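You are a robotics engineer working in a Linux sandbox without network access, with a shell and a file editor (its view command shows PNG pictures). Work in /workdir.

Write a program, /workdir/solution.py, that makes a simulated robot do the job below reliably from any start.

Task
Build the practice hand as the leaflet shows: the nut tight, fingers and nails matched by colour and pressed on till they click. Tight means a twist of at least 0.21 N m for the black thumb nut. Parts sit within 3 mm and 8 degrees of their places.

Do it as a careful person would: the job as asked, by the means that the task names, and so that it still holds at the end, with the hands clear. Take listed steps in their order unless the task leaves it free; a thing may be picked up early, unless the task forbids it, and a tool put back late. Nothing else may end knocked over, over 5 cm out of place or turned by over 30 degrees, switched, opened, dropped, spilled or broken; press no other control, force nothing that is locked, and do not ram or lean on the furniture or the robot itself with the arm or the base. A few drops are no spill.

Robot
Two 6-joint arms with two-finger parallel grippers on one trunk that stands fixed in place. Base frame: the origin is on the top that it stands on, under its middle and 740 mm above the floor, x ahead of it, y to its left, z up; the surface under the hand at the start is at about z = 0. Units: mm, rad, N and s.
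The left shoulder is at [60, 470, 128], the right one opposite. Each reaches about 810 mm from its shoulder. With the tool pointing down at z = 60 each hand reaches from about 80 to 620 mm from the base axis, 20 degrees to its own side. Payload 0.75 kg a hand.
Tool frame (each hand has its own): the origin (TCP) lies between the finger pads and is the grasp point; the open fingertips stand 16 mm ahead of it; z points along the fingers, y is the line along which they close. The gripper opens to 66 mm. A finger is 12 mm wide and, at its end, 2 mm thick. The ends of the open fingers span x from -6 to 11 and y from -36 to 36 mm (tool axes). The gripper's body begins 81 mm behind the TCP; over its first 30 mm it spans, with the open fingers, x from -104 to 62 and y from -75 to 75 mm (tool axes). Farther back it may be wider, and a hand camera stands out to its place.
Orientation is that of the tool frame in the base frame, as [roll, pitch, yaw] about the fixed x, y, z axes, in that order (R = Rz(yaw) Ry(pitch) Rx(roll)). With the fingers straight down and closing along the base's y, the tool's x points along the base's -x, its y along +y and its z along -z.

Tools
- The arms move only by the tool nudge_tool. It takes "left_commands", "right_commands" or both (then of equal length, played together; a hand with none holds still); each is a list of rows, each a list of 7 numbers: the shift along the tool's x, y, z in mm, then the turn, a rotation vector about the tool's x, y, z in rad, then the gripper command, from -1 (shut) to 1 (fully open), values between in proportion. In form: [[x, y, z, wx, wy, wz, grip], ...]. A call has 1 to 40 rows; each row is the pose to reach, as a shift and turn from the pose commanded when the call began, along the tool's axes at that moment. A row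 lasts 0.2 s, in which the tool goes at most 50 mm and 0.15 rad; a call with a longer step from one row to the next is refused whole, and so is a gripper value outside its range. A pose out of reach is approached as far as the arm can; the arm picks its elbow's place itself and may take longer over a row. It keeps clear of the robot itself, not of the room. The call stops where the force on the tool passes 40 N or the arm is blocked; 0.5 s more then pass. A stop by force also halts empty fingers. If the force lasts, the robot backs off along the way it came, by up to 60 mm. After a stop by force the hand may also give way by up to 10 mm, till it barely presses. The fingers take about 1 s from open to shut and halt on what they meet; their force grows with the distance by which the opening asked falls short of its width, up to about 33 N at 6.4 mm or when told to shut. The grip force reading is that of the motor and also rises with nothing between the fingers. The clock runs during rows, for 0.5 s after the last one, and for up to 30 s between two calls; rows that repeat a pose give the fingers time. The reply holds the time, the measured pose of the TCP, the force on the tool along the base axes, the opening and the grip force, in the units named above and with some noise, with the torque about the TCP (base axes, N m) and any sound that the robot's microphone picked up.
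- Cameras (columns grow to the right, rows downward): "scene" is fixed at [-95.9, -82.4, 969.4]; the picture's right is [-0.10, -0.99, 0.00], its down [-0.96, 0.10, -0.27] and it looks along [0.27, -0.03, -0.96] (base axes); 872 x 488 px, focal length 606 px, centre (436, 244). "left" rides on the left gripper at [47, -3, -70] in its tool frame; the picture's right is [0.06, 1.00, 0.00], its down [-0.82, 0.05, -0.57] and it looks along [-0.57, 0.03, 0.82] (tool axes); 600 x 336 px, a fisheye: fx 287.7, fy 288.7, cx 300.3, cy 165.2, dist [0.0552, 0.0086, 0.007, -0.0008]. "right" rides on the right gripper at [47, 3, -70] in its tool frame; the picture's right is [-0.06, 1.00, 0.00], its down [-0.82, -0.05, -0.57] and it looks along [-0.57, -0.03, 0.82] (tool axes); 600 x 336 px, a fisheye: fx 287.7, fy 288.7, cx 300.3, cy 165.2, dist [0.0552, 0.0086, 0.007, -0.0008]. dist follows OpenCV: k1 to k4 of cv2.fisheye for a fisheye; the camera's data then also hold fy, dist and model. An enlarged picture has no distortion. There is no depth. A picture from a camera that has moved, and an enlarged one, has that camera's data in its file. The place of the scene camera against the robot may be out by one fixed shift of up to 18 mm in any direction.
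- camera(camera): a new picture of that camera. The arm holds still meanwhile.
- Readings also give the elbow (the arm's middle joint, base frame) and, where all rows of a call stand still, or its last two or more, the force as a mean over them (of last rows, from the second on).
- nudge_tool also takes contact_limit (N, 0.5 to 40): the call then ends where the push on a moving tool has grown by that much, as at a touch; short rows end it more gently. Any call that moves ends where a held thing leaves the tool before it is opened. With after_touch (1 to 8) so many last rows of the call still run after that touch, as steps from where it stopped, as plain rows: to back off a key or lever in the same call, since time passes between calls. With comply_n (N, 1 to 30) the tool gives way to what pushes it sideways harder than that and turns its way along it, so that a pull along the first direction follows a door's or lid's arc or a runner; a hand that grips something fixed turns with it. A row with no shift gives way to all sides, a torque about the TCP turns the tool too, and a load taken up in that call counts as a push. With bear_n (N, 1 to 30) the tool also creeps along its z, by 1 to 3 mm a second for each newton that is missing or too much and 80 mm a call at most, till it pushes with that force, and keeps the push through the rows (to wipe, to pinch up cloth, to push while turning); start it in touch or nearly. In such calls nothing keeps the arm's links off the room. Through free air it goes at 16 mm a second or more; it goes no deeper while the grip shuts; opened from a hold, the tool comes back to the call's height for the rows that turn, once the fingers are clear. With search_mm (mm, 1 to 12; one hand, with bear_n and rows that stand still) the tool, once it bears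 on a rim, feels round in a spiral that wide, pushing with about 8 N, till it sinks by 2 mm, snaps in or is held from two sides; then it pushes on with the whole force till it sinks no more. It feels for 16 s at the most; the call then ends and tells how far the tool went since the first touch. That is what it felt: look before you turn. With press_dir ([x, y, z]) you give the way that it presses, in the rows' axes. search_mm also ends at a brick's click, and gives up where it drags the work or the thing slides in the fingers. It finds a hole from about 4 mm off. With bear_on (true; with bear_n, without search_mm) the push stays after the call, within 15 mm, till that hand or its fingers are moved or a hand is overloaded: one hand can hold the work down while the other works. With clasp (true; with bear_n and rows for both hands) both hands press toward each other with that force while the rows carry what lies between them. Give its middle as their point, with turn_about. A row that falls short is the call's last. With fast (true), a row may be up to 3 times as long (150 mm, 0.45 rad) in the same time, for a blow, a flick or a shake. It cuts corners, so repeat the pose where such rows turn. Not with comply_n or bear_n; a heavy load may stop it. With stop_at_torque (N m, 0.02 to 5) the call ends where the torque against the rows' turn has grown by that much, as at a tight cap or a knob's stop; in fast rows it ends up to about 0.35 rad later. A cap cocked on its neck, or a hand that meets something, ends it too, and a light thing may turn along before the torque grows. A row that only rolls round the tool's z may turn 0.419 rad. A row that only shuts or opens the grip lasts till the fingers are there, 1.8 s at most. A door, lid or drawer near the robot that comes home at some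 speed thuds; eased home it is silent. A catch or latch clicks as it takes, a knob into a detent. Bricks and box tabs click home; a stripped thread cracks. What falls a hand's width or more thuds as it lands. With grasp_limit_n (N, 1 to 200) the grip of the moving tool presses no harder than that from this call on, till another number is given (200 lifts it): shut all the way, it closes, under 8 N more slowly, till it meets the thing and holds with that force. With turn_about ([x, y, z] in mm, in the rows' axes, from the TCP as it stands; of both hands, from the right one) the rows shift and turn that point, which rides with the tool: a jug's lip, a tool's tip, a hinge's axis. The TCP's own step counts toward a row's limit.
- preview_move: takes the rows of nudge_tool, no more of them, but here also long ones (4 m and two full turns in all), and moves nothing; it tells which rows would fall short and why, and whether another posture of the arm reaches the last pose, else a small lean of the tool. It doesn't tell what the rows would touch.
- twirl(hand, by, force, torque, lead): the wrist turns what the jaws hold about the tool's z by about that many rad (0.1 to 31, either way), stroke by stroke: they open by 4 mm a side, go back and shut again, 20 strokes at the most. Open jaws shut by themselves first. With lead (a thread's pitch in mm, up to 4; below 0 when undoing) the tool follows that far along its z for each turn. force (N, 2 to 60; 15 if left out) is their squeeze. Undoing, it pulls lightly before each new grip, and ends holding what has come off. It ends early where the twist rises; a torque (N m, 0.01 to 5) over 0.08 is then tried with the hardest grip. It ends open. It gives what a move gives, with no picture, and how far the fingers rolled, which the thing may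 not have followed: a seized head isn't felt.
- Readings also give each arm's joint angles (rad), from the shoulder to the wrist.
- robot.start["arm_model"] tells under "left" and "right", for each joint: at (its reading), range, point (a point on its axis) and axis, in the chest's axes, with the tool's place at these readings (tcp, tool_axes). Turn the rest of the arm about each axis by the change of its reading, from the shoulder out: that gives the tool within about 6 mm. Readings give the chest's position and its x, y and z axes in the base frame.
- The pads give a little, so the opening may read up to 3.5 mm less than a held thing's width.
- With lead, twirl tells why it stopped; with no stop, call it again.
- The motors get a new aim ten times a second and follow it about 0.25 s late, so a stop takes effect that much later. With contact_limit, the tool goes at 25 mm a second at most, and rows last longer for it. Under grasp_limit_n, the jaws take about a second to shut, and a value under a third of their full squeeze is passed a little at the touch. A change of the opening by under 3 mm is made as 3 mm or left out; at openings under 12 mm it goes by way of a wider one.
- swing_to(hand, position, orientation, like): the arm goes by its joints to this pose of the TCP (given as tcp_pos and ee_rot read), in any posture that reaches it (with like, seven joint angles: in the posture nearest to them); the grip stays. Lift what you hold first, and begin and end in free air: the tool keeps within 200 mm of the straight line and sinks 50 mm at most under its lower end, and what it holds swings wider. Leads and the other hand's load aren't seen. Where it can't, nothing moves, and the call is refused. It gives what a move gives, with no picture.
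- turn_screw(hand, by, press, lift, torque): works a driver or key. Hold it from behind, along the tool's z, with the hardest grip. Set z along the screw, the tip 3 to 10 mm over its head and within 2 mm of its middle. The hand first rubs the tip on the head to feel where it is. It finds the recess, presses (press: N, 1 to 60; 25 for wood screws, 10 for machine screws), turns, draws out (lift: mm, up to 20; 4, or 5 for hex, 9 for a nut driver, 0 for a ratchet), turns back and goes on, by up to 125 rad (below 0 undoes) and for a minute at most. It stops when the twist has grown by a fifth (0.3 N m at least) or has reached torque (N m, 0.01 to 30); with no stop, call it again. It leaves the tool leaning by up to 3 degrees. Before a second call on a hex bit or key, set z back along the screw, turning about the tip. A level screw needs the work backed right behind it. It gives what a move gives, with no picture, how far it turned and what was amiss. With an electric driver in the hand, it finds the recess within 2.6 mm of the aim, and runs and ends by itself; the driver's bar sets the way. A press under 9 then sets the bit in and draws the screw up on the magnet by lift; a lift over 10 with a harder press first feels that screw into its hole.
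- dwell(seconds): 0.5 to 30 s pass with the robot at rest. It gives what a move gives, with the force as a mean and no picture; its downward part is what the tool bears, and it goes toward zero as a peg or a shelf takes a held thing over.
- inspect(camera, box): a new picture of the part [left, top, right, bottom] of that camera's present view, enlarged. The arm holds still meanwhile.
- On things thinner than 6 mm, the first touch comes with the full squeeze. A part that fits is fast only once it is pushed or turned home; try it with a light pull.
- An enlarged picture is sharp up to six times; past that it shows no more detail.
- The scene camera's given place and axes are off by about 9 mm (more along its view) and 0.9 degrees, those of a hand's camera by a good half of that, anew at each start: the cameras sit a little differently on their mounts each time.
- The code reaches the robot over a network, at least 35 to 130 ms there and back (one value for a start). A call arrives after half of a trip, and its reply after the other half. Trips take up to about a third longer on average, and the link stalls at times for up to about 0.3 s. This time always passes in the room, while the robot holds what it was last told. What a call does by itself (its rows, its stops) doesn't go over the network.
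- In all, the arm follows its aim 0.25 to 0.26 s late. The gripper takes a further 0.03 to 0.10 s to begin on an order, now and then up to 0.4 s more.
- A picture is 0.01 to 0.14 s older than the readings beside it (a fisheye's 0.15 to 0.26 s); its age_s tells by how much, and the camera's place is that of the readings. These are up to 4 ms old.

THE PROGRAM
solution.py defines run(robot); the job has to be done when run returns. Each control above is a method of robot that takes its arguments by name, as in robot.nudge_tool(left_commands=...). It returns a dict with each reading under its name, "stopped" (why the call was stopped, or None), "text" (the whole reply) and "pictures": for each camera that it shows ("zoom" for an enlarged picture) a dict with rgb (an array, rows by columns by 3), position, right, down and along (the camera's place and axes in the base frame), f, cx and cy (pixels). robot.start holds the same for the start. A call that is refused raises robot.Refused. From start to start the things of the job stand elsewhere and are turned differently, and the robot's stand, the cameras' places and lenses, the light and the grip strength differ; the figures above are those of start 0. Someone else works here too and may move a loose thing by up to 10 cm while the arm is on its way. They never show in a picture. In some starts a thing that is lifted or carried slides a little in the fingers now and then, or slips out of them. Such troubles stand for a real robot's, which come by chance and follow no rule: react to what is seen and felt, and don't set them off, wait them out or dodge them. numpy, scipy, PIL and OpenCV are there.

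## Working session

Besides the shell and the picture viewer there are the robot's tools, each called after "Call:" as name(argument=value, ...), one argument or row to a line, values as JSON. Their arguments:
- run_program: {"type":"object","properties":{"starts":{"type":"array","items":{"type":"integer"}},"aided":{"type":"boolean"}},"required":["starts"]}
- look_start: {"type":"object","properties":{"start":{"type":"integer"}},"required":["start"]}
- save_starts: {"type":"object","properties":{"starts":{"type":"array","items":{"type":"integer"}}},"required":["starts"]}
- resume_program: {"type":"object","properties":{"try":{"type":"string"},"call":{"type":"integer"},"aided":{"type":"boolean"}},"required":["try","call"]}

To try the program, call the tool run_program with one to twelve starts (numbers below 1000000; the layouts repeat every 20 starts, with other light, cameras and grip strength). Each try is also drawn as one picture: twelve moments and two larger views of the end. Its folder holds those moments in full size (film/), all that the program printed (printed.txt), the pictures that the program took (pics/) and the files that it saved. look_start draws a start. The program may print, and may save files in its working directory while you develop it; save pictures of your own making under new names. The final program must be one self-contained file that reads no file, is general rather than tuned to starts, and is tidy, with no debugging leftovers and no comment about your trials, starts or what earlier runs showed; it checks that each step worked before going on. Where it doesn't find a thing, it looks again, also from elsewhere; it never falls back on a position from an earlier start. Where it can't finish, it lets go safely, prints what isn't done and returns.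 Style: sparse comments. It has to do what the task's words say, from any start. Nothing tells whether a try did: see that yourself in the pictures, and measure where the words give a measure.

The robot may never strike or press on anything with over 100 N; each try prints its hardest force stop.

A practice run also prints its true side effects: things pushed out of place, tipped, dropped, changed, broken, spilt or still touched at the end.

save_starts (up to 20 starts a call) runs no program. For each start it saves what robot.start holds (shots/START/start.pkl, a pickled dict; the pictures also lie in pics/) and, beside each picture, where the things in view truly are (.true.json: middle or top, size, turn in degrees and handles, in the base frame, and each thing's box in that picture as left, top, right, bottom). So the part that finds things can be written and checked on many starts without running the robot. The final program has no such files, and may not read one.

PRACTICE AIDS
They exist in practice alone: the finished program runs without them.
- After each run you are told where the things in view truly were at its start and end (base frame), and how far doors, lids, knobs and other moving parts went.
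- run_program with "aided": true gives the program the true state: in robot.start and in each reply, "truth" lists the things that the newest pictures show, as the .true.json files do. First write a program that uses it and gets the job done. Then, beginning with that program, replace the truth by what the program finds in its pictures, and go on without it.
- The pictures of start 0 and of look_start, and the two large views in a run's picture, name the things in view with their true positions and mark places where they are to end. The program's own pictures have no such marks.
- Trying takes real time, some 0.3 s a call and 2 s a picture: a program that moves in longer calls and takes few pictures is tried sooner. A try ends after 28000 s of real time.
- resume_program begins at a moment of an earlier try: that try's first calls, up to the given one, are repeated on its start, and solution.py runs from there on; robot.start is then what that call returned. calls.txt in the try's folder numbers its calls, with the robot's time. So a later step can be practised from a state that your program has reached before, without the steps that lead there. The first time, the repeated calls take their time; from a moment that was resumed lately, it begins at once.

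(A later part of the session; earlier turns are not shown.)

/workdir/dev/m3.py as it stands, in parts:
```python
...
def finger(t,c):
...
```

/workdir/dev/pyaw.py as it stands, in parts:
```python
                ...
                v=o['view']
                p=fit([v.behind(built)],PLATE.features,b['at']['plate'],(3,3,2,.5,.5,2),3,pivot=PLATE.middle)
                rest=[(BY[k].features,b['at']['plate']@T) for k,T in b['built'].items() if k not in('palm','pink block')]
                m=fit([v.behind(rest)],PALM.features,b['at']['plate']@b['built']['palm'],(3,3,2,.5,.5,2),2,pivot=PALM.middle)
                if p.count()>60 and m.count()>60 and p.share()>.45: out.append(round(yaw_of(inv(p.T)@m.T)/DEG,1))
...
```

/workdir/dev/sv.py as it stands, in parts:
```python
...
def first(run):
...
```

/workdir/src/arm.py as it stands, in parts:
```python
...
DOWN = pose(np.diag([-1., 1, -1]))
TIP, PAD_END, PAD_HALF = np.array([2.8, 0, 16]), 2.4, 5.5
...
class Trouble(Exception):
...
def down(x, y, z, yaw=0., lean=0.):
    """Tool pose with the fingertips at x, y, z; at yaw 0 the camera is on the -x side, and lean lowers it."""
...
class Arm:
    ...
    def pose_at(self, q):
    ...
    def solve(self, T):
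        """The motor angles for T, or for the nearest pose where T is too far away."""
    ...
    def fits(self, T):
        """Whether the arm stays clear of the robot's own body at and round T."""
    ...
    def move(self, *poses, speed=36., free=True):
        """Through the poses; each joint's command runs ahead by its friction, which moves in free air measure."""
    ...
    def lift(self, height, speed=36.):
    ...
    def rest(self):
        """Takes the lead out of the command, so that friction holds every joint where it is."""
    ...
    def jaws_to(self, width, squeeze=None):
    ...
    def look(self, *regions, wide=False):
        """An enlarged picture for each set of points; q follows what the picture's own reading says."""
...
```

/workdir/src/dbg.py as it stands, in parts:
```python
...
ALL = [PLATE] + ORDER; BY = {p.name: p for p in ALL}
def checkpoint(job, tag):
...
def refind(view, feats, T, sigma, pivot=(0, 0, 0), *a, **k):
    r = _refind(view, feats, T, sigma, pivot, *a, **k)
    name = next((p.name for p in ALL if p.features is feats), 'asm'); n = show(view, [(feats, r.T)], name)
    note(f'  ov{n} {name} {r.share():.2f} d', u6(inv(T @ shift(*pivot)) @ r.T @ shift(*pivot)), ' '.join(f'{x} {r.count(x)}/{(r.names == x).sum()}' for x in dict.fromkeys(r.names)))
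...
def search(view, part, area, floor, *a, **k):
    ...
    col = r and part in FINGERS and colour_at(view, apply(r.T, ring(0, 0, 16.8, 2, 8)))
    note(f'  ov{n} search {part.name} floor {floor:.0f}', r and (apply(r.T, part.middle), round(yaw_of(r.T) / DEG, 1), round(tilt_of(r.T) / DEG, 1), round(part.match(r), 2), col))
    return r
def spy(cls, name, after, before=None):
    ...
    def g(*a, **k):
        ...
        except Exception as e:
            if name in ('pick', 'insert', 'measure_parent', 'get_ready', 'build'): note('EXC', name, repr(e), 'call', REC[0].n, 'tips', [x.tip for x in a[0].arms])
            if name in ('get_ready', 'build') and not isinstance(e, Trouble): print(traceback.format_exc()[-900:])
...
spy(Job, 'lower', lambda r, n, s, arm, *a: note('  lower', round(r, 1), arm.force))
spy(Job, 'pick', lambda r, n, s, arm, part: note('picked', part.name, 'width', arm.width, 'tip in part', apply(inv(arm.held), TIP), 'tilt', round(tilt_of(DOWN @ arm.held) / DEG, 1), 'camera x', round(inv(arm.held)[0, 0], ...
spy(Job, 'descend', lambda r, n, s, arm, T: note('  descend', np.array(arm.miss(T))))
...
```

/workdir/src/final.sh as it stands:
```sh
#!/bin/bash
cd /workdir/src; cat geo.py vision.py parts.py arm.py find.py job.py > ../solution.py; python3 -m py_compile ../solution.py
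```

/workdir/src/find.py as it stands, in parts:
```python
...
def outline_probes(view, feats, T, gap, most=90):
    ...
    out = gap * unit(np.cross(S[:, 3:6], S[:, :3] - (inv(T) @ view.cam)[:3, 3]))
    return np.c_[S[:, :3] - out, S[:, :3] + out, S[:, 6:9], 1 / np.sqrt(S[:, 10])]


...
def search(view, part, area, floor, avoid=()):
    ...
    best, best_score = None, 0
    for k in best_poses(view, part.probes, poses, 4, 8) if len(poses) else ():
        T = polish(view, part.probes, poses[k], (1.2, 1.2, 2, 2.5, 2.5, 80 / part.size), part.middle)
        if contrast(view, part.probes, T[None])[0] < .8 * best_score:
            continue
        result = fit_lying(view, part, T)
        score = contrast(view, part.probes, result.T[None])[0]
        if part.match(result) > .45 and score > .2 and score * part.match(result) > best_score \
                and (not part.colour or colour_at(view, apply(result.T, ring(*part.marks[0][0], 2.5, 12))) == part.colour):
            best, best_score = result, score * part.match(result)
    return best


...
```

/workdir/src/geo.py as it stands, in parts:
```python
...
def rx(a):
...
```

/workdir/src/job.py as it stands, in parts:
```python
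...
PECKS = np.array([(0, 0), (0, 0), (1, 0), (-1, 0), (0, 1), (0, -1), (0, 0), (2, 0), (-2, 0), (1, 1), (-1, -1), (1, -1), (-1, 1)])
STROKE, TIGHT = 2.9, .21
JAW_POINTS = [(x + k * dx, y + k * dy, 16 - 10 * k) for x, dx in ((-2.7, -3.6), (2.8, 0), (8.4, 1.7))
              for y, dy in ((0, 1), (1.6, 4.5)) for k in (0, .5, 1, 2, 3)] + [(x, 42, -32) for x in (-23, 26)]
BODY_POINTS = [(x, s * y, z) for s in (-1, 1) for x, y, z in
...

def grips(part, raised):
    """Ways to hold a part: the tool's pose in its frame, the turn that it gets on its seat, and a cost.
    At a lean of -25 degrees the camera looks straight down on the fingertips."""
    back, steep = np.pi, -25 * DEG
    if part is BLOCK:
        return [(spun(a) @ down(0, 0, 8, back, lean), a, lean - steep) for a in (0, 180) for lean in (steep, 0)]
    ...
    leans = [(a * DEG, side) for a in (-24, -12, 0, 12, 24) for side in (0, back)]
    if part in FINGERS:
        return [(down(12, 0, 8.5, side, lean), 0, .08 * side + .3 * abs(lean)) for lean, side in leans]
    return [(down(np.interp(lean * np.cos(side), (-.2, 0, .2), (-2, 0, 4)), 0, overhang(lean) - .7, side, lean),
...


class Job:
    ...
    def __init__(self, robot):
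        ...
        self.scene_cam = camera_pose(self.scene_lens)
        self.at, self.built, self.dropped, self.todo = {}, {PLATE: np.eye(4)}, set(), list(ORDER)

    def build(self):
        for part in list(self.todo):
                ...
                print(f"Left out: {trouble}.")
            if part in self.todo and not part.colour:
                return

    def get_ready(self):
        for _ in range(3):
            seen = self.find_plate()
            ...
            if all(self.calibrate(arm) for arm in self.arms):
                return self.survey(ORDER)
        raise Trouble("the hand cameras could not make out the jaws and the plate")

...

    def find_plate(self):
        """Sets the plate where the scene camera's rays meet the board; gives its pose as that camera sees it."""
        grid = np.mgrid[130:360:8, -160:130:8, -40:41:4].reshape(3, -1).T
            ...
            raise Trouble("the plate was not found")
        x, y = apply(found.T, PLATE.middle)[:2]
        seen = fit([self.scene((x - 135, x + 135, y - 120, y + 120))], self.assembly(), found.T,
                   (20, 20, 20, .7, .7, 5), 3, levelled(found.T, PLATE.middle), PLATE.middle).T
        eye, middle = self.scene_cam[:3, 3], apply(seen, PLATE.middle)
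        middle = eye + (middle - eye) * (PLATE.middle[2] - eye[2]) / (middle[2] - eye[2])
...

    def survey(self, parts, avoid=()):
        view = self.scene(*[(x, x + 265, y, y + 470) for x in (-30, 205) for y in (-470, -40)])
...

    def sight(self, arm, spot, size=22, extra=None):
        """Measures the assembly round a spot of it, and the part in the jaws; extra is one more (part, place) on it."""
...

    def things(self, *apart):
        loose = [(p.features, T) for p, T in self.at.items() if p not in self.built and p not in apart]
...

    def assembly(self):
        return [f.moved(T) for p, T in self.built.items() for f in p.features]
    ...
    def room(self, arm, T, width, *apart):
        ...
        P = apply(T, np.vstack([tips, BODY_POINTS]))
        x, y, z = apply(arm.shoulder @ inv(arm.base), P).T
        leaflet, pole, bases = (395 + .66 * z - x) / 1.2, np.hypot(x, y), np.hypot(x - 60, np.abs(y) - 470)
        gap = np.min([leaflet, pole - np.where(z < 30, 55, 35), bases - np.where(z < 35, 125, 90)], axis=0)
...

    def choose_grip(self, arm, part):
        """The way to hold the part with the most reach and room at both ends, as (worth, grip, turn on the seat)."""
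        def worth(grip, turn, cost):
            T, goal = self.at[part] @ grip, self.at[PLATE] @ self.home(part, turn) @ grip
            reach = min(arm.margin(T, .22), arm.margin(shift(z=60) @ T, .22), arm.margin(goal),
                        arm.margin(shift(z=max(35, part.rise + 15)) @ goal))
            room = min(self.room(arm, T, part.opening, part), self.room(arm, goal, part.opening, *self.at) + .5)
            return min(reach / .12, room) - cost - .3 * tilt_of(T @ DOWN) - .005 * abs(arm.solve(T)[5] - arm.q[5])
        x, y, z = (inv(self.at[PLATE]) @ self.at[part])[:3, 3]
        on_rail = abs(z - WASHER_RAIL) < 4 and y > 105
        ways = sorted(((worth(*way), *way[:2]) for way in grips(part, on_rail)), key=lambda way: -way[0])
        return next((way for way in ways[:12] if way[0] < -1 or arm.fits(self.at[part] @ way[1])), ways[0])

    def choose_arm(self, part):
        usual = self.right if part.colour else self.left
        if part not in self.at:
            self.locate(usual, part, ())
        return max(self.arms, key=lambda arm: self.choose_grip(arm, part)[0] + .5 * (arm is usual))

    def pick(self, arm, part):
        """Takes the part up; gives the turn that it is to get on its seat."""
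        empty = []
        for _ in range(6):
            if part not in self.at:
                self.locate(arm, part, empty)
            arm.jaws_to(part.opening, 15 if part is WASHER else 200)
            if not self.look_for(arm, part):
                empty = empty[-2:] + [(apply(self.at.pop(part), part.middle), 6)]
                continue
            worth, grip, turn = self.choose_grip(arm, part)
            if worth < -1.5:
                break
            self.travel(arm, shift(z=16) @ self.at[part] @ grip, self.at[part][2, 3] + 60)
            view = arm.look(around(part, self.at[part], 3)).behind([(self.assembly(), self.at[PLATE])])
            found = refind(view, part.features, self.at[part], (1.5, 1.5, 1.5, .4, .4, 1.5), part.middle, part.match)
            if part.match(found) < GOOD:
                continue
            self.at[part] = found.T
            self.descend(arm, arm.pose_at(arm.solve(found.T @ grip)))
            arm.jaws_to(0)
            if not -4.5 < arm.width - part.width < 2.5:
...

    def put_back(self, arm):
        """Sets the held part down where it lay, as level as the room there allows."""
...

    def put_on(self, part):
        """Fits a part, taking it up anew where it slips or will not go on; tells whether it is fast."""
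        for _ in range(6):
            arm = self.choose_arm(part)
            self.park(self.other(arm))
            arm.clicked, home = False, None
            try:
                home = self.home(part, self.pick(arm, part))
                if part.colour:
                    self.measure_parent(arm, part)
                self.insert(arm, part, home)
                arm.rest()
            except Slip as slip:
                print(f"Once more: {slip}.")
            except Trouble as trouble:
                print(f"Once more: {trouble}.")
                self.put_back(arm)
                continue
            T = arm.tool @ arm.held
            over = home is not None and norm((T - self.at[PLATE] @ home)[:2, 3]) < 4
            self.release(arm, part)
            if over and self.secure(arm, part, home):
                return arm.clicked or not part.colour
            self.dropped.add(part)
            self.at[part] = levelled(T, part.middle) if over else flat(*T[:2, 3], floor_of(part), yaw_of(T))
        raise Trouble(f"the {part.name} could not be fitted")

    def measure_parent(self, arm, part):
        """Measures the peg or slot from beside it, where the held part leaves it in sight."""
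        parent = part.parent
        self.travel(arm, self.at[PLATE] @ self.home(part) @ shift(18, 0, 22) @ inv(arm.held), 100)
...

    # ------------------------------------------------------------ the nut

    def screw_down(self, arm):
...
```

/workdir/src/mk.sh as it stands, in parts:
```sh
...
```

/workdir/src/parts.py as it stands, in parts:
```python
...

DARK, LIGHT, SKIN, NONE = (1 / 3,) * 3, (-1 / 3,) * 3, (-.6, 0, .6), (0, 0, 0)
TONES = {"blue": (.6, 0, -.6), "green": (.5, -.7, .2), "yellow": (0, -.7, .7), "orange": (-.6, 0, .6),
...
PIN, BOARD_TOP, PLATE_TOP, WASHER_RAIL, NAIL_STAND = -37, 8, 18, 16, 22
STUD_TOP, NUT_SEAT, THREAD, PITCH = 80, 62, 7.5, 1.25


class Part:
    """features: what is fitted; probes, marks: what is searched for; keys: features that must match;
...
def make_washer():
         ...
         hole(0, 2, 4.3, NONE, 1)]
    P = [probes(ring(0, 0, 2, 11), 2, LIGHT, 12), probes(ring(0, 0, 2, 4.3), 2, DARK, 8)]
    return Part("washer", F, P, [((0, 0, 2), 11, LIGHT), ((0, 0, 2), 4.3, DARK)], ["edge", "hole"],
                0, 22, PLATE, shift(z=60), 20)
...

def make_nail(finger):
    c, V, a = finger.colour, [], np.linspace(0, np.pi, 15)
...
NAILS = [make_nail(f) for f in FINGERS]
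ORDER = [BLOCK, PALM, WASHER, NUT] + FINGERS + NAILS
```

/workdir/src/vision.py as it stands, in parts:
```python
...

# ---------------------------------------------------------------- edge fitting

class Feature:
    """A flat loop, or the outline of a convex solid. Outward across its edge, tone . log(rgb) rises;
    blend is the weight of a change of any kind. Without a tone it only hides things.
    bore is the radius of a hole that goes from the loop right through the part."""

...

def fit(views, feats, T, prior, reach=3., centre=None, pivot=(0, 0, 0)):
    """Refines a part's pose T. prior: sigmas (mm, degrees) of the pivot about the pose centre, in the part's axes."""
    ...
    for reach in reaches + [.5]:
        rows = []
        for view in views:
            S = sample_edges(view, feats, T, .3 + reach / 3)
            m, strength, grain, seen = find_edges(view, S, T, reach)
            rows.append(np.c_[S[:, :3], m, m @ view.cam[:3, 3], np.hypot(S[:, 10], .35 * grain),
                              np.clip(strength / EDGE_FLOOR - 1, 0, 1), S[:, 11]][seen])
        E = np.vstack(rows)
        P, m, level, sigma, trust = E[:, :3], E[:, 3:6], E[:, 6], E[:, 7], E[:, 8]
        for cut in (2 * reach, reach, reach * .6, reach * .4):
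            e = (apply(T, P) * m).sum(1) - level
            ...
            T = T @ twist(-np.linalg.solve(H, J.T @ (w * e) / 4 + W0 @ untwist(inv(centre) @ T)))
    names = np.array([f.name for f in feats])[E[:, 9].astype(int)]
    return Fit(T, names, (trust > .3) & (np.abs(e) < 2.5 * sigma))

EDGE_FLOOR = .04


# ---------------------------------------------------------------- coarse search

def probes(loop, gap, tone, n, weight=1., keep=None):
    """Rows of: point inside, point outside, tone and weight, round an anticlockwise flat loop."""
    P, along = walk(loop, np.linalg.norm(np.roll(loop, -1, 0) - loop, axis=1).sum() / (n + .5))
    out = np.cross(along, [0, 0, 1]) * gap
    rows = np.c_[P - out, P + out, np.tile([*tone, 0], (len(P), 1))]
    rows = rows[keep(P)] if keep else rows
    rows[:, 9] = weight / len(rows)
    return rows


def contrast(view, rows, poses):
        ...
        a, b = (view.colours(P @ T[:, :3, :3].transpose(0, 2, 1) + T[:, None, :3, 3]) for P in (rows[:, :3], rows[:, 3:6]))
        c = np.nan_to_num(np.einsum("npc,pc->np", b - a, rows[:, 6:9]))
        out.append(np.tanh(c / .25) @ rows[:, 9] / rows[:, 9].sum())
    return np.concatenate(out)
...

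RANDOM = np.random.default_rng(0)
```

```bash
cd /workdir/src; python3 - <<'EOF'
import re
def sub(f, a, b, n=1):
    s=open(f).read(); assert s.count(a)>=1, (f,a); assert n==0 or s.count(a)==n, (f,a,s.count(a)); open(f,'w').write(s.replace(a,b))
# vision
sub('vision.py','''def probes(loop, gap, tone, n, weight=1., keep=None):
    """Rows of: point inside, point outside, tone and weight, round an anticlockwise flat loop."""
    P, along = walk(loop, np.linalg.norm(np.roll(loop, -1, 0) - loop, axis=1).sum() / (n + .5))
    out = np.cross(along, [0, 0, 1]) * gap
    rows = np.c_[P - out, P + out, np.tile([*tone, 0], (len(P), 1))]
    rows = rows[keep(P)] if keep else rows
    rows[:, 9] = weight / len(rows)
    return rows
''','''def probes(loop, gap, tone, n, weight=1., blend=0.):
    """Rows of: point inside, point outside, tone, blend and weight, round an anticlockwise flat loop."""
    P, along = walk(loop, np.linalg.norm(np.roll(loop, -1, 0) - loop, axis=1).sum() / (n + .5))
    out = np.cross(along, [0, 0, 1]) * gap
    return np.c_[P - out, P + out, np.tile([*tone, blend, weight / len(P)], (len(P), 1))]
''')
sub('vision.py','''        c = np.nan_to_num(np.einsum("npc,pc->np", b - a, rows[:, 6:9]))
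        out.append(np.tanh(c / .25) @ rows[:, 9] / rows[:, 9].sum())''','''        c = np.nan_to_num(response((b - a).transpose(1, 0, 2), rows))
        out.append(rows[:, 10] @ np.tanh(c / .25) / rows[:, 10].sum())''')
sub('vision.py','''def fit(views, feats''','''def fit(view, feats''')
sub('vision.py','''        rows = []
        for view in views:
            S = sample_edges(view, feats, T, .3 + reach / 3)
            m, strength, grain, seen = find_edges(view, S, T, reach)
            rows.append(np.c_[S[:, :3], m, m @ view.cam[:3, 3], np.hypot(S[:, 10], .35 * grain),
                              np.clip(strength / EDGE_FLOOR - 1, 0, 1), S[:, 11]][seen])
        E = np.vstack(rows)
        P, m, level, sigma, trust = E[:, :3], E[:, 3:6], E[:, 6], E[:, 7], E[:, 8]
''','''        S = sample_edges(view, feats, T, .3 + reach / 3)
        *edges, seen = find_edges(view, S, T, reach)
        S, m, strength, grain = (a[seen] for a in (S, *edges))
        P, level = S[:, :3], m @ view.cam[:3, 3]
        sigma, trust = np.hypot(S[:, 10], .35 * grain), np.clip(strength / EDGE_FLOOR - 1, 0, 1)
''')
sub('vision.py','''[E[:, 9].astype(int)]''','''[S[:, 11].astype(int)]''')
sub('vision.py','''

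EDGE_FLOOR = .04

''','''
''')
sub('vision.py','''

RANDOM = np.random.default_rng(0)

''','''
''')
sub('vision.py','''# ---------------------------------------------------------------- edge fitting

''','''# ---------------------------------------------------------------- edge fitting

EDGE_FLOOR = .04


''')
sub('vision.py','''# ---------------------------------------------------------------- coarse search

''','''# ---------------------------------------------------------------- coarse search

RANDOM = np.random.default_rng(0)


''')
for f in ('find.py','job.py'):
    s=open(f).read(); s=re.sub(r'fit\(\[view\]','fit(view',s); open(f,'w').write(s)
sub('find.py','S[:, 6:9], 1 / np.sqrt(S[:, 10])]','S[:, 6:9], np.zeros(len(S)), 1 / np.sqrt(S[:, 10])]')
sub('find.py','''    for k in best_poses(view, part.probes, poses, 4, 8) if len(poses) else ():
        T = polish(view, part.probes, poses[k], (1.2, 1.2, 2, 2.5, 2.5, 80 / part.size), part.middle)
        if contrast(view, part.probes, T[None])[0] < .8 * best_score:
            continue
        result = fit_lying(view, part, T)
        score = contrast(view, part.probes, result.T[None])[0]
        if part.match(result) > .45 and score > .2 and score * part.match(result) > best_score \\
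                and (not part.colour or colour_at(view, apply(result.T, ring(*part.marks[0][0], 2.5, 12))) == part.colour):
            best, best_score = result, score * part.match(result)
    return best
''','''    for n, k in enumerate(best_poses(view, part.probes, poses, 14, 8) if len(poses) else ()):
        if n > 3 and best and part.match(best) > .75:
            break
        T = polish(view, part.probes, poses[k], (1.2, 1.2, 2, 2.5, 2.5, 80 / part.size), part.middle)
        if contrast(view, part.probes, T[None])[0] < .8 * best_score:
            continue
        for roll in ROLLS[1:] if part in ROLLED.values() else ROLLS[:1]:
            result = fit_lying(view, part, T @ roll)
            score, match = contrast(view, part.probes, (result.T @ inv(roll))[None])[0], part.match(result)
            if match > .45 and score > .2 and np.sqrt(score) * match > best_score \\
                    and (not part.colour or colour_at(view, apply(result.T, ring(*part.marks[0][0], 2.5, 12))) == part.colour):
                best, best_score = result, np.sqrt(score) * match
    return best
'''.replace('np.sqrt(score) * match','score * match'))
sub('find.py','''    if part in FINGERS:
        tilts +=''','''    if part in FINGERS or part in ROLLED.values():
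        tilts +=''')
# parts
sub('parts.py','''DARK, LIGHT, SKIN, NONE = (1 / 3,) * 3, (-1 / 3,) * 3, (-.6, 0, .6), (0, 0, 0)''','''DARK, LIGHT, SKIN, ROSY, NONE = (1 / 3,) * 3, (-1 / 3,) * 3, (-.6, 0, .6), (-1, 2, -1), (0, 0, 0)''')
sub('parts.py','''    P = [probes(ring(0, 0, 2, 11), 2, LIGHT, 12), probes(ring(0, 0, 2, 4.3), 2, DARK, 8)]
    return Part("washer", F, P, [((0, 0, 2), 11, LIGHT), ((0, 0, 2), 4.3, DARK)], ["edge", "hole"],''','''    P = [probes(ring(0, 0, 2, r), 2, NONE, n, blend=1) for r, n in ((11, 12), (4.3, 8))]
    return Part("washer", F, P, [((0, 0, 2), r, tone) for r in (11, 4.3) for tone in (LIGHT, DARK)], ["edge", "hole"],''')
sub('parts.py','''def make_nail(finger):''','''def make_rolled(finger):
    """A finger on its side or back, where little but its outline shows."""
    s, tone = SLOT_AT[finger.colour], np.add(SKIN, ROSY) * .6
    F = [Feature("edge", f.verts, tone, sigma=.3, keep=f.keep, blend=.5) if f.solid else f for f in finger.features]
    F.append(Feature("slot", rect(0, 0, 0, 8.4, 5)[::-1], DARK, False, 1))
    P = [probes(rect(s / 2 + 1.5, 0, AXIS[2], s + 21, 16, 6), 3, tone, 28, blend=.2)]
    return Part(finger.name, F, P, [(AXIS, 8, tone), (AXIS + [s + 4, 0, 0], 7, tone)], ["edge dot slot"], 360, 16.5)


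def make_nail(finger):''')
sub('parts.py','''ORDER = [BLOCK''','''ROLLED = {f: make_rolled(f) for f in FINGERS}
ORDER = [BLOCK''')
sub('parts.py','''STUD_TOP, NUT_SEAT, THREAD, PITCH = 80, 62, 7.5, 1.25
''','''STUD_TOP, NUT_SEAT, THREAD, PITCH = 80, 62, 7.5, 1.25
AXIS = np.array([0, 0, 8.3])
ROLLS = [turned(rx(a * DEG), AXIS) for a in (0, 90, 180, 270)]
''')
sub('job.py','''fit([self.scene((x - 135, x + 135, y - 120, y + 120))], self''','''fit(self.scene((x - 135, x + 135, y - 120, y + 120)), self''')
EOF
grep -n "fit(\[" *.py | grep -v "_v[0-9]\|_old\|^t_"; sed -i 's/fit(\[v.behind(built)\]/fit(v.behind(built)/; s/fit(\[v.behind(rest)\]/fit(v.behind(rest)/' ../dev/pyaw.py; cd /workdir/runs; timeout 560 python3 /workdir/dev/sv.py washer "thumb nut" "green finger" "orange finger"
```

```text
050_start0 washer: 1.00 err 2 1.00 1.00 (0.6s) | thumb nut: 0.85 err 0 1.00 0.73 (0.3s) | green finger: 0.82 err 2 0.67 1.00 (0.6s) | orange finger: 0.98 err 2 0.96 1.00 (0.6s)
050_start10 washer: 1.00 err 1 1.00 1.00 (0.6s) | thumb nut: 0.85 err 0 1.00 0.73 (0.3s) | green finger: 0.94 err 3 0.88 1.00 (0.6s) | orange finger: 0.96 err 4 0.92 1.00 (0.6s)
050_start16 washer: 1.00 err 2 1.00 1.00 (0.6s) | thumb nut: 0.88 err 2 0.87 0.88 (0.3s) | green finger: 1.00 err 1 1.00 1.00 (0.6s) | orange finger: 1.00 err 2 1.00 1.00 (0.6s)
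050_start18 washer: 1.00 err 1 1.00 1.00 (0.6s) | thumb nut: 1.00 err 1 1.00 1.00 (0.2s) | green finger: 0.87 err 3 0.75 1.00 (0.6s) | orange finger: 0.82 err 3 0.67 1.00 (0.6s)
050_start2 washer: 1.00 err 1 1.00 1.00 (0.6s) | thumb nut: 0.87 err 2 0.79 0.96 (0.3s) | green finger: 0.94 err 3 0.88 1.00 (0.7s) | orange finger: 0.94 err 2 0.88 1.00 (0.7s)
050_start3 washer: 1.00 err 2 1.00 1.00 (0.7s) | thumb nut: 0.83 err 1 0.77 0.88 (0.3s) | green finger: 0.91 err 2 0.83 1.00 (0.7s) | orange finger: 0.96 err 1 0.92 1.00 (0.6s)
050_start4 washer: 1.00 err 0 1.00 1.00 (0.6s) | thumb nut: 0.87 err 1 0.76 1.00 (0.3s) | green finger: 1.00 err 1 1.00 1.00 (0.6s) | orange finger: 0.91 err 1 0.83 1.00 (0.6s)
050_start5 washer: 1.00 err 0 1.00 1.00 (0.5s) | thumb nut: 0.98 err 1 0.96 1.00 (0.2s) | green finger: 1.00 err 1 1.00 1.00 (0.5s) | orange finger: 1.00 err 3 1.00 1.00 (0.5s)
050_start6 washer: 1.00 err 1 1.00 1.00 (0.6s) | thumb nut: 1.00 err 1 1.00 1.00 (0.4s) | green finger: 1.00 err 2 1.00 1.00 (0.6s) | orange finger: 0.89 err 1 0.79 1.00 (0.6s)
050_start7 washer: 1.00 err 2 1.00 1.00 (0.6s) | thumb nut: 0.80 err 1 0.83 0.77 (0.3s) | green finger: 1.00 err 2 1.00 1.00 (0.6s) | orange finger: 1.00 err 1 1.00 1.00 (0.6s)
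050_start8 washer: 1.00 err 2 1.00 1.00 (0.6s) | thumb nut: 0.91 err 0 0.87 0.96 (0.3s) | green finger: 0.96 err 1 0.92 1.00 (0.6s) | orange finger: 0.89 err 1 0.79 1.00 (0.6s)
051_start1 washer: 0.46 err 405 0.45 0.46 (1.0s) | thumb nut: 0.81 err 2 0.95 0.69 (0.3s) | green finger: 0.87 err 3 0.75 1.00 (0.6s) | orange finger: 0.57 err 58 0.42 0.77 (1.2s)
051_start11 washer: 1.00 err 2 1.00 1.00 (0.6s) | thumb nut: 0.92 err 2 0.84 1.00 (0.6s) | green finger: 0.94 err 2 0.88 1.00 (0.6s) | orange finger: 1.00 err 1 1.00 1.00 (0.6s)
051_start12 washer: 1.00 err 2 1.00 1.00 (0.6s) | thumb nut: 0.84 err 2 0.92 0.77 (0.3s) | green finger: 1.00 err 4 1.00 1.00 (0.7s) | orange finger: 1.00 err 4 1.00 1.00 (0.6s)
051_start13 washer: 1.00 err 2 1.00 1.00 (0.6s) | thumb nut: 0.98 err 1 0.96 1.00 (0.4s) | green finger: 0.94 err 1 0.88 1.00 (0.6s) | orange finger: 0.91 err 2 0.83 1.00 (0.6s)
051_start14 washer: 1.00 err 3 1.00 1.00 (0.6s) | thumb nut: 0.85 err 1 1.00 0.73 (0.4s) | green finger: 0.96 err 0 0.92 1.00 (0.6s) | orange finger: 1.00 err 2 1.00 1.00 (0.7s)
051_start15 washer: 1.00 err 2 1.00 1.00 (0.6s) | thumb nut: 0.84 err 2 0.84 0.85 (0.3s) | green finger: 0.91 err 3 0.83 1.00 (0.6s) | orange finger: 1.00 err 1 1.00 1.00 (0.6s)
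051_start2 washer: 1.00 err 1 1.00 1.00 (0.6s) | thumb nut: 0.87 err 2 0.79 0.96 (0.3s) | green finger: 0.94 err 4 0.88 1.00 (0.7s) | orange finger: 0.94 err 2 0.88 1.00 (0.6s)
051_start3 washer: 1.00 err 2 1.00 1.00 (0.6s) | thumb nut: 0.83 err 1 0.77 0.88 (0.3s) | green finger: 0.91 err 2 0.83 1.00 (0.6s) | orange finger: 0.96 err 1 0.92 1.00 (0.6s)
051_start5 washer: 1.00 err 0 1.00 1.00 (0.5s) | thumb nut: 0.98 err 1 0.96 1.00 (0.2s) | green finger: 1.00 err 1 1.00 1.00 (0.6s) | orange finger: 1.00 err 2 1.00 1.00 (0.5s)
051_start6 washer: 1.00 err 1 1.00 1.00 (0.6s) | thumb nut: 1.00 err 1 1.00 1.00 (0.4s) | green finger: 1.00 err 2 1.00 1.00 (0.6s) | orange finger: 0.89 err 1 0.79 1.00 (0.6s)
051_start7 washer: 1.00 err 2 1.00 1.00 (0.6s) | thumb nut: 0.81 err 1 0.85 0.77 (0.3s) | green finger: 1.00 err 1 1.00 1.00 (0.6s) | orange finger: 1.00 err 1 1.00 1.00 (0.6s)
051_start8 washer: 1.00 err 2 1.00 1.00 (0.6s) | thumb nut: 0.93 err 0 0.87 1.00 (0.3s) | green finger: 0.96 err 1 0.92 1.00 (0.6s) | orange finger: 0.89 err 2 0.79 1.00 (0.6s)
```

```bash
cd /workdir/runs; cat > /workdir/dev/nut2.py <<'EOF'
exec(open('/workdir/dev/sv.py').read().split("if __name__")[0])
_fl=fit_lying
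def fit_lying(view,part,T,*a):
    r=_fl(view,part,T,*a); print('   ',apply(T,part.middle),round(tilt_of(T)/DEG),contrast(view,part.probes,T[None]),'->',apply(r.T,part.middle),round(tilt_of(r.T)/DEG),round(part.match(r),2),contrast(view,part.probes,r.T[None])); return r
v,tr,S=first('051_start1'); c=tr[WASHER]; print(c); search(v,WASHER,(-20,440,-450,420),16)
print('true'); fit_lying(v,WASHER,flat(c[0],c[1],16))
for pt,r,tone in WASHER.marks: print(r,tone,[round(norm((s-c)[:2])) for s in round_spots(v,(-20,440,-450,420),18,r,tone,14)])
ims=[]
for run in ('051_start1','051_start11','051_start13'):
    v,tr,S=first(run); c=tr[WASHER]
    xs,ys=np.meshgrid(np.arange(30,-30,-.15),np.arange(30,-30,-.15),indexing='ij')
    ims.append(np.nan_to_num(np.clip(np.exp(v.colours(np.stack([xs+c[0],ys+c[1],0*xs+18],-1)))-12,0,255)).astype(np.uint8)[:,:,::-1])
cv2.imwrite('/workdir/v/a.png',np.hstack(ims))
EOF
python3 /workdir/dev/nut2.py
```

```text
[268.49 110.59  17.  ]
    [ 357.96 -283.82   17.08] 2 [0.9] -> [ 358.38 -283.95   16.45] 13 0.47 [0.88]
    [ 202.12 -279.28   17.01] 1 [0.88] -> [ 200.34 -277.72   15.92] 0 0.4 [0.72]
    [ 358.65 -293.53   15.87] 3 [0.91] -> [ 359.4  -294.05   15.09] 12 0.37 [0.8]
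    [258.96 221.34  18.  ] 2 [0.76] -> [258.35 222.2   18.62] 0 0.36 [0.7]
    [ 156.6  -159.32   16.6 ] 2 [0.71] -> [ 156.02 -159.07   16.03] 14 0.58 [0.68]
    [26.68 21.21 17.93] 2 [0.7] -> [25.86 20.22 17.05] 0 0.26 [0.6]
    [192.92  35.15  18.22] 0 [0.65] -> [191.49  34.59  18.58] 0 0.17 [0.58]
    [46.76 -8.03 15.81] 1 [0.73] -> [46.8  -9.6  16.13] 0 0.33 [0.59]
    [ 351.16 -102.57   16.49] 1 [0.63] -> [ 349.34 -103.01   16.57] 0 0.27 [0.36]
    [368.48 -20.49  16.12] 1 [0.72] -> [367.6  -20.92  17.36] 6 0.38 [0.71]
    [351.49 -87.42  17.  ] 2 [0.64] -> [351.79 -88.19  16.33] 0 0.23 [0.55]
    [258.65 -45.07  16.66] 2 [0.64] -> [258.22 -44.5   18.1 ] 8 0.33 [0.62]
    [352.71 -76.34  15.04] 1 [0.55] -> [352.62 -75.05  14.58] 15 0.27 [0.46]
    [ 247.31 -273.76   17.75] 2 [0.69] -> [ 245.13 -273.16   18.04] 0 0.27 [0.46]
true
    [268.49 110.59  17.  ] 0 [0.67] -> [267.88 110.71  17.91] 0 0.9 [0.66]
11 (-0.3333333333333333, -0.3333333333333333, -0.3333333333333333) [259, 558, 549, 277, 287, 174, 166, 584, 190, 165, 183, 267, 147, 193]
11 (0.3333333333333333, 0.3333333333333333, 0.3333333333333333) [417, 405, 66, 395, 75, 55, 184, 238, 242, 532, 106, 270, 258, 53]
4.3 (-0.3333333333333333, -0.3333333333333333, -0.3333333333333333) [163, 198, 143, 405, 204, 229, 152, 230, 140, 215, 251, 234, 111, 224]
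4.3 (0.3333333333333333, 0.3333333333333333, 0.3333333333333333) [190, 130, 160, 104, 113, 69, 197, 178, 156, 115, 148, 107, 292, 383]
```

View /workdir/v/a.png

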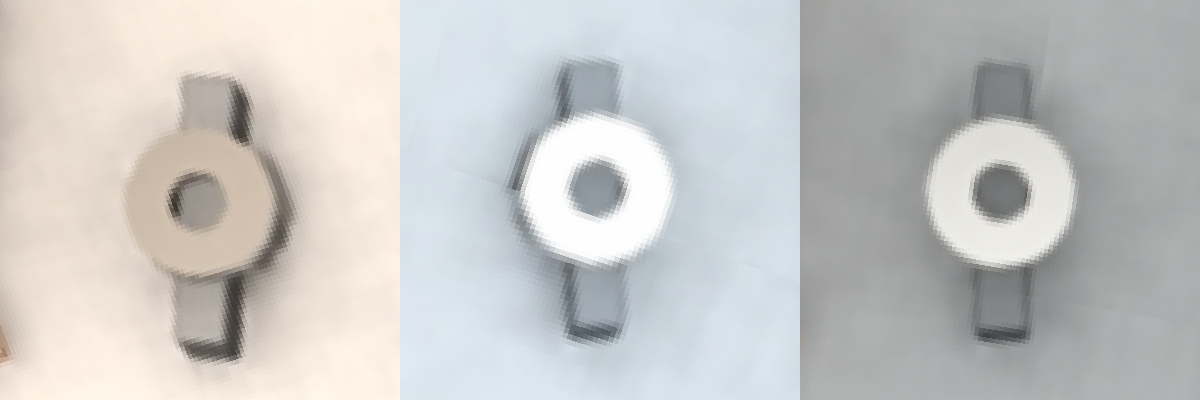

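```bash
cd /workdir/src; python3 - <<'EOF'
def sub(f, a, b, n=1):
    s=open(f).read(); assert s.count(a)==n, (f,a,s.count(a)); open(f,'w').write(s.replace(a,b))
def between(f, a, b, new):
    s=open(f).read(); i=s.index(a); j=s.index(b,i); open(f,'w').write(s[:i]+new+s[j:])
J='job.py'
sub(J,'''STROKE, TIGHT = 2.9, .21
''','''STROKE, TIGHT = 2.9, .21
TABLE = (-20, 440, -450, 420)
''')
sub(J,'''def grips(part, raised):
    """Ways to hold a part: the tool's pose in its frame, the turn that it gets on its seat, and a cost.
    At a lean of -25 degrees the camera looks straight down on the fingertips."""
    back, steep = np.pi, -25 * DEG
''','''def roll_of(part, T):
    """How far a finger has rolled over; 0 where it is the right way up."""
    return np.arctan2(T[2, 1], T[2, 2]) if part in FINGERS and tilt_of(T) > 55 * DEG else 0


def grips(part, T):
    """Ways to hold a part that lies at T in the plate's frame: the tool's pose in its frame, the turn that it
    gets on its seat, and a cost. At a lean of -25 degrees the camera looks straight down on the fingertips."""
    back, steep, roll = np.pi, -25 * DEG, roll_of(part, T)
    raised = abs(T[2, 3] - WASHER_RAIL) < 4 and T[1, 3] > 105
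    if roll:
        return [(turned(rx(np.sign(roll) * a * DEG - roll), AXIS) @ down(20, 0, AXIS[2], side), 0, -a / 60)
                for a in (-10, 0, 12, 24) for side in (0, back)]
''')
sub(J,'''            if part in self.todo and not part.colour:
                return
''','''            if part in self.todo and not part.colour:
                return
        if not self.todo:
            self.straighten()
''')
sub(J,'''                return self.survey(ORDER)
''','''                view = self.overview()
                return [self.spot(view, part, TABLE, [floor_of(part), BOARD_TOP]) for part in ORDER]
''')
sub(J,'''        x, y = apply(found.T, PLATE.middle)[:2]
        seen = fit(self.scene((x - 135, x + 135, y - 120, y + 120)), self.assembly(), found.T,
                   (20, 20, 20, .7, .7, 5), 3, levelled(found.T, PLATE.middle), PLATE.middle).T
''','''        seen = fit(self.close_up(found.T), self.assembly(), found.T, (20, 20, 20, .7, .7, 5), 3,
                   levelled(found.T, PLATE.middle), PLATE.middle).T
''')
sub(J,'''    def find_plate(self):
''','''    def overview(self):
        return self.scene(*[(x, x + 265, y, y + 470) for x in (-30, 205) for y in (-470, -40)])

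    def close_up(self, plate):
        x, y = apply(plate, PLATE.middle)[:2]
        return self.scene((x - 135, x + 135, y - 120, y + 120))

    def find_plate(self):
''')
between(J,'    def survey(self, parts','    def sight(self','''    def spot(self, view, part, area, floors, avoid=(), rolled=False):
        """Searches a view for the part, lying at one height after another."""
        kind, best, enough = ROLLED.get(part) if rolled else part, None, GOOD
        others = [(apply(T, p.middle), 15) for p, T in self.places(part).items()
                  if p in FINGERS and part in FINGERS and (rolled or p in self.built)]
        for k, floor in enumerate(floors if kind else ()):
            if all(abs(floor - other) > 4 for other in floors[:k]):
                found = search(view, kind, area, floor, others + list(avoid))
                if found and kind.match(found) > enough:
                    best, enough = found, kind.match(found)
            if best and (enough > .85 or part not in self.dropped):
                break
        if best:
            self.at[part] = best.T
        return bool(best)

    def look_for(self, arm, part):
        """Looks with the hand's camera where the part is thought to be, from two sides if need be."""
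        T, margin, views = self.at[part], 45 if part in self.dropped else 14, []
        (x, y, z), r = apply(T, part.middle), part.size + margin
        area = (x - r, x + r, y - r, y + r)
        floors = [z - part.middle[2], floor_of(part), BOARD_TOP, 0, PLATE_TOP] + [30, 42, 54, 62] * (part in self.dropped)
        over = shift(z=60) @ T @ self.choose_grip(arm, part)[1]
        for stand in (over, over @ shift(-45, 0, -25)):
            self.travel(arm, stand, 110)
            views.append(arm.look(around(part, T, margin)).behind([(self.assembly(), self.at[PLATE])]))
            if self.spot(views[-1], part, area, floors):
                return True
        return any(self.spot(view, part, area, floors[:5], rolled=True) for view in views)

    def sweep(self, part):
        """Views of the table, from above and then from each hand, with the area and the heights to search."""
        yield self.overview(), TABLE, [floor_of(part), BOARD_TOP]
        for arm in self.arms[::-1] if part.colour else self.arms:
            self.park(self.other(arm))
            for x, y in ((x, y * arm.side) for y in (290, 170, 50) for x in (145, 320)):
                self.travel(arm, down(x, y, 150, -arm.side * np.pi / 2, -25 * DEG), 150)
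                view = arm.look(ball((x, y, 10), 120))
                yield view, (x - 115, x + 115, y - 90, y + 90), [floor_of(part), BOARD_TOP, PLATE_TOP, 54]

    def locate(self, part, avoid):
        return any(self.spot(view, part, area, floors, avoid, rolled)
                   for view, area, floors in self.sweep(part) for rolled in (False, True))

''')
between(J,'    def things(self','    def assembly','''    def places(self, *apart):
        known = {**self.at, **{p: self.at[PLATE] @ T for p, T in self.built.items()}}
        return {p: T for p, T in known.items() if p not in apart}

    def things(self, *apart):
        return [(p.features, T) for p, T in self.places(*apart).items()]

''')
sub(J,'''        x, y, z = apply(arm.shoulder @ inv(arm.base), P).T
        leaflet, pole, bases = (395 + .66 * z - x) / 1.2,''','''        back = arm.shoulder @ inv(arm.base)
        x, y, z = apply(back, P).T
        foot = max(395, *(apply(back @ U, p.hull)[:, 0].max() + 16 for p, U in self.places().items()))
        leaflet, pole, bases = (foot + .66 * z - x) / 1.2,''')
between(J,'    def choose_grip(self','    def put_back(self','''    def choose_grip(self, arm, part):
        """The way to hold the part with the most reach and room at both ends, as (worth, grip, turn on the seat)."""
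        def worth(grip, turn, cost):
            T, goal = self.at[part] @ grip, self.at[PLATE] @ self.home(part, turn) @ grip
            good = min(arm.margin(T, .22) / .12, arm.margin(shift(z=60) @ T, .22) / .12, self.room(arm, T, part.opening, part))
            if not roll_of(part, self.at[part]):
                good = min(good, arm.margin(goal) / .12, arm.margin(shift(z=max(35, part.rise + 15)) @ goal) / .12,
                           self.room(arm, goal, part.opening, *self.at) + .5)
            return good - cost - .3 * tilt_of(T @ DOWN) - .005 * abs(arm.solve(T)[5] - arm.q[5])
        ways = [(worth(*way), *way[:2]) for way in grips(part, inv(self.at[PLATE]) @ self.at[part])]
        ways.sort(key=lambda way: -way[0])
        return next((way for way in ways[:12] if way[0] < -1 or arm.fits(self.at[part] @ way[1])), ways[0])

    def fetch(self, part):
        """Finds the part and takes it up with the arm that suits; gives the turn that it is to get on its seat."""
        empty = []
        for _ in range(10):
            if part not in self.at and not self.locate(part, empty):
                if not empty:
                    raise Trouble(f"the {part.name} was not found")
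                empty = []
                continue
            usual = self.right if part.colour else self.left
            arm = self.busy = max(self.arms, key=lambda arm: self.choose_grip(arm, part)[0] + .5 * (arm is usual))
            self.park(self.other(arm))
            arm.jaws_to(part.opening, 15 if part is WASHER else 200)
            if not self.look_for(arm, part):
                empty.append((apply(self.at.pop(part), part.middle), 6))
                continue
            worth, grip, turn = self.choose_grip(arm, part)
            if worth > -1.5 and self.pick(arm, part, grip):
                if not roll_of(part, self.at[part]):
                    self.in_hand(arm, arm.look(around(part, arm.tool @ arm.held, 4)), 1.5)
                    self.check_hold(arm)
                    return turn
                self.roll_over(arm, part)
        raise Trouble(f"the {part.name} could not be picked up")

    def pick(self, arm, part, grip):
        kind = ROLLED[part] if roll_of(part, self.at[part]) else part
        self.travel(arm, shift(z=16) @ self.at[part] @ grip, self.at[part][2, 3] + 60)
        view = arm.look(around(part, self.at[part], 3)).behind([(self.assembly(), self.at[PLATE])])
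        found = refind(view, kind.features, self.at[part], (1.5, 1.5, 1.5, .4, .4, 1.5), part.middle, kind.match)
        if kind.match(found) < (GOOD if kind is part else POOR):
            return False
        self.at[part] = found.T
        self.descend(arm, arm.pose_at(arm.solve(found.T @ grip)))
        arm.jaws_to(0)
        if not -4.5 < arm.width - kind.width < 2.5:
            self.release(arm, part, part.opening)
            return False
        arm.load, arm.grasp = part, grip
        arm.held = twist(untwist(inv(arm.tool) @ found.T @ grip) * [1, 0, 1, 0, 1, 0]) @ inv(grip)
        arm.lift(25, 10)
        return True

    def roll_over(self, arm, part):
        """Sets a finger that lay on its side or back down with the tool tilted, so that it drops a quarter turn on."""
        def worth(place):
            T = place @ tilted
            free = min(norm((U[:3, 3] - apply(place, part.middle))[:2]) - p.size for p, U in self.places(part).items())
            return min(arm.margin(T) / .2, arm.margin(shift(z=90) @ T) / .2, self.room(arm, T, part.opening, part), free / 50)
        way = -np.sign(roll_of(part, self.at[part]))
        tilted = shift(z=1.5) @ turned(rx(way * 46 * DEG), AXIS) @ down(20, 0, AXIS[2], np.pi * (arm.grasp[0, 0] > 0))
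        place = max((self.at[PLATE] @ flat(x, s * y, BOARD_TOP, a * DEG) @ shift(*-part.middle[:2]) for x in range(-160, 30, 30)
                     for y in (150, 180, 210, 240) for s in (-1, 1) for a in range(0, 360, 45)), key=worth)
        self.travel(arm, shift(z=16) @ place @ tilted, 130)
        self.descend(arm, place @ tilted)
        arm.load, self.at[part] = None, place
        self.dropped.add(part)
        arm.jaws_to(arm.width + 6)
        arm.move(*(place @ shift(0, -way * y, z) @ tilted for y, z in ((12, 4), (20, 50))), speed=6, free=False)

''')
between(J,'    def put_on(self','    def measure_parent','''    def put_on(self, part):
        """Fits a part, taking it up anew where it slips or will not go on; tells whether it is fast."""
        for _ in range(6):
            home = None
            try:
                home = self.home(part, self.fetch(part))
                self.busy.clicked = False
                if part.colour:
                    self.measure_parent(self.busy, part)
                self.insert(self.busy, part, home)
                self.busy.rest()
            except Slip as slip:
                print(f"Once more: {slip}.")
            except Trouble as trouble:
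                if part not in self.at:
                    raise
                print(f"Once more: {trouble}.")
                self.put_back(self.busy)
                continue
            arm = self.busy
            T = arm.tool @ arm.held
            over = home is not None and norm((T - self.at[PLATE] @ home)[:2, 3]) < 4
            self.release(arm, part)
            if over and self.secure(arm, part, home):
                return arm.clicked or not part.colour
            self.dropped.add(part)
            self.at[part] = levelled(T, part.middle) if over else flat(*T[:2, 3], floor_of(part), yaw_of(T))
        raise Trouble(f"the {part.name} could not be fitted")

''')
sub(J,'''        self.at, self.built, self.dropped, self.todo = {}, {PLATE: np.eye(4)}, set(), list(ORDER)
''','''        self.at, self.built, self.dropped, self.todo = {}, {PLATE: np.eye(4)}, set(), list(ORDER)
        self.busy = self.left
''')
sub(J,'''    # ------------------------------------------------------------ the nut
''','''    def straighten(self):
        """Pins and pegs leave some play. Closing the jaws on a finger's root swings the palm into line,
        and closing them by its nail swings the finger."""
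        arm = self.right
        for _ in range(7):
            roots, nails = self.measure_hand()
            skew, k = roots[1:].mean(), np.abs(nails).argmax()
            if abs(nails[k]) < 1.9:
                return
            if abs(skew) > .9:
                finger, x, play = FINGERS[1 if skew > 0 else 4], 10, abs(skew)
            else:
                finger, x, play = FINGERS[k], SLOT_AT[FINGERS[k].colour] - 14, abs(nails[k])
            T = max((PALM.home @ finger.home @ down(x, 0, 9, side, lean * DEG) for side in (0, np.pi) for lean in (0, -12, 12)),
                    key=lambda T: min(arm.margin(self.at[PLATE] @ shift(z=30) @ T), arm.margin(self.at[PLATE] @ T), .12))
            arm.jaws_to(finger.width + 2 * play + 2.5, 200)
            self.travel(arm, self.at[PLATE] @ shift(z=20) @ T, 110)
            self.sight(arm, apply(T, TIP), 70)
            self.descend(arm, self.at[PLATE] @ T)
            arm.clicked = True
            arm.jaws_to(0)
            self.release(arm, finger)
            if not arm.clicked and not self.press(finger, self.built[finger], 31):
                self.todo.append(finger)
        print("The fingers are on, but not all of them lie quite straight.")

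    def measure_hand(self):
        """How far each finger's root and nail lie beside their places on the plate."""
        view, errors = self.close_up(self.at[PLATE]), []
        self.at[PLATE] = refind(view.behind(self.things(PLATE)), PLATE.features, self.at[PLATE], (3, 3, 2, .2, .2, 2), PLATE.middle).T
        for finger, nail in zip(FINGERS, NAILS):
            place = PALM.home @ finger.home
            feats = finger.features + [f.moved(nail.home) for f in nail.features]
            found = refind(view, feats, self.at[PLATE] @ place, (1.5, 2.5, .3, .2, .2, 3))
            self.built[finger] = inv(self.at[PLATE]) @ found.T if found.share() > POOR else place
            self.built[nail] = self.built[finger] @ nail.home
            errors.append(apply(inv(place) @ self.built[finger], [(0, 0, 0), apply(nail.home, nail.middle)])[:, 1])
        roots, nails = np.transpose(errors)
        self.built[PALM] = PALM.home @ pose(rz(roots[1:].mean() / norm(PEGS["yellow"][:2, 3])))
        return roots, nails

    # ------------------------------------------------------------ the nut
''')
D='dbg.py'
sub(D,"spy(Job, 'pick', lambda r, n, s, arm, part: note('picked', part.name, 'width', arm.width, 'tip in part', apply(inv(arm.held), TIP), 'tilt', round(tilt_of(DOWN @ arm.held) / DEG, 1), 'camera x', round(inv(arm.held)[0, 0], 2)))",
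"spy(Job, 'fetch', lambda r, n, s, part: note('picked', part.name, s.busy.name, 'width', s.busy.width, 'tip in part', apply(inv(s.busy.held), TIP), 'tilt', round(tilt_of(DOWN @ s.busy.held) / DEG, 1), 'camera x', round(inv(s.busy.held)[0, 0], 2)))\n"
"spy(Job, 'pick', lambda r, n, s, arm, part, grip: (not r or roll_of(part, s.at[part])) and note('pick', r, part.name, arm.width, 'roll', roll_of(part, s.at[part]) / DEG, 'tool tilt', tilt_of(arm.tool @ DOWN) / DEG))\n"
"spy(Job, 'roll_over', lambda r, n, s, arm, part: note('rolled', part.name, u6(inv(s.at[PLATE]) @ s.at[part])))\n"
"spy(Job, 'measure_hand', lambda r, n, s: note('hand roots', r[0], 'nails', r[1]))\n"
"spy(Job, 'straighten', None, lambda s: checkpoint(s, 'straighten'))")
sub(D,"('pick', 'insert',","('fetch', 'insert',")
sub(D,"name = next((p.name for p in ALL if p.features is feats), 'asm')","name = next((p.name for p in ALL + list(ROLLED.values()) if p.features is feats), 'asm')")
sub(D,"note(f'  ov{n} search {part.name} floor {floor:.0f}', r and (apply(r.T, part.middle), round(yaw_of(r.T) / DEG, 1), round(tilt_of(r.T) / DEG, 1),","note(f'  ov{n} search {part.name}{\" rolled\" * (part in ROLLED.values())} floor {floor:.0f}', r and (apply(r.T, part.middle), round(yaw_of(r.T) / DEG, 1), round(tilt_of(r.T) / DEG, 1), round(np.arctan2(r.T[2, 1], r.T[2, 2]) / DEG),")
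EOF
./mk.sh t_none.py; cd /workdir/runs; cat > /workdir/dev/rl1.py <<'EOF'
exec(open('/workdir/dev/sv.py').read().split("if __name__")[0])
for run in ('050_start16','051_start1','051_start2','051_start8','051_start11','051_start14'):
    v,tr,S=first(run)
    for f in FINGERS if run=='050_start16' else FINGERS[2:3]:
        t0=time.time(); K=ROLLED[f]
        r=search(v,K,TABLE,8,[(tr[p],15) for p in FINGERS if p in tr and not (run=='050_start16' and p is FINGERS[2])])
        print(run,f.name,tr.get(f),r and (apply(r.T,f.middle),round(roll_of(f,r.T)/DEG),round(np.arctan2(r.T[1,0],r.T[0,0])/DEG),round(K.match(r),2)),round(time.time()-t0,1))
EOF
python3 /workdir/dev/rl1.py
```

```text
050_start16 blue finger [ 292.34 -211.57   16.  ] (array([ 135.66, -311.3 ,   23.42]), 77, 100, np.float64(0.77)) 0.7
050_start16 green finger [ 113.33 -220.26   16.  ] (array([ 135.01, -310.36,   25.72]), 71, 104, np.float64(0.85)) 0.7
050_start16 yellow finger [ 404.25 -264.76    9.  ] (array([ 286.46, -305.54,   34.94]), 72, 112, np.float64(0.68)) 1.8
050_start16 orange finger [ 188.32 -221.39   16.  ] (array([ 133.54, -309.92,   33.2 ]), 78, 106, np.float64(0.82)) 0.7
050_start16 pink finger [ 240.34 -212.48   16.  ] (array([ 302.03, -328.56,    0.35]), 154, 111, np.float64(0.77)) 0.7
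051_start1 yellow finger [ 360.74 -199.19   16.  ] None 2.1
051_start2 yellow finger [ 389.4  -212.83   16.  ] (array([111.57, 195.29,   4.33]), -82, -89, np.float64(0.53)) 2.0
051_start8 yellow finger [ 379.54 -223.42   16.  ] (array([ 64.35, 226.56,  10.36]), 93, 35, np.float64(0.55)) 2.0
051_start11 yellow finger [ 355.16 -204.38   16.  ] (array([137.32, 252.7 ,  13.14]), -96, 168, np.float64(0.55)) 2.0
051_start14 yellow finger [ 359.22 -223.49   16.  ] (array([135.73, 164.78,   4.64]), 96, -67, np.float64(0.52)) 2.1
```

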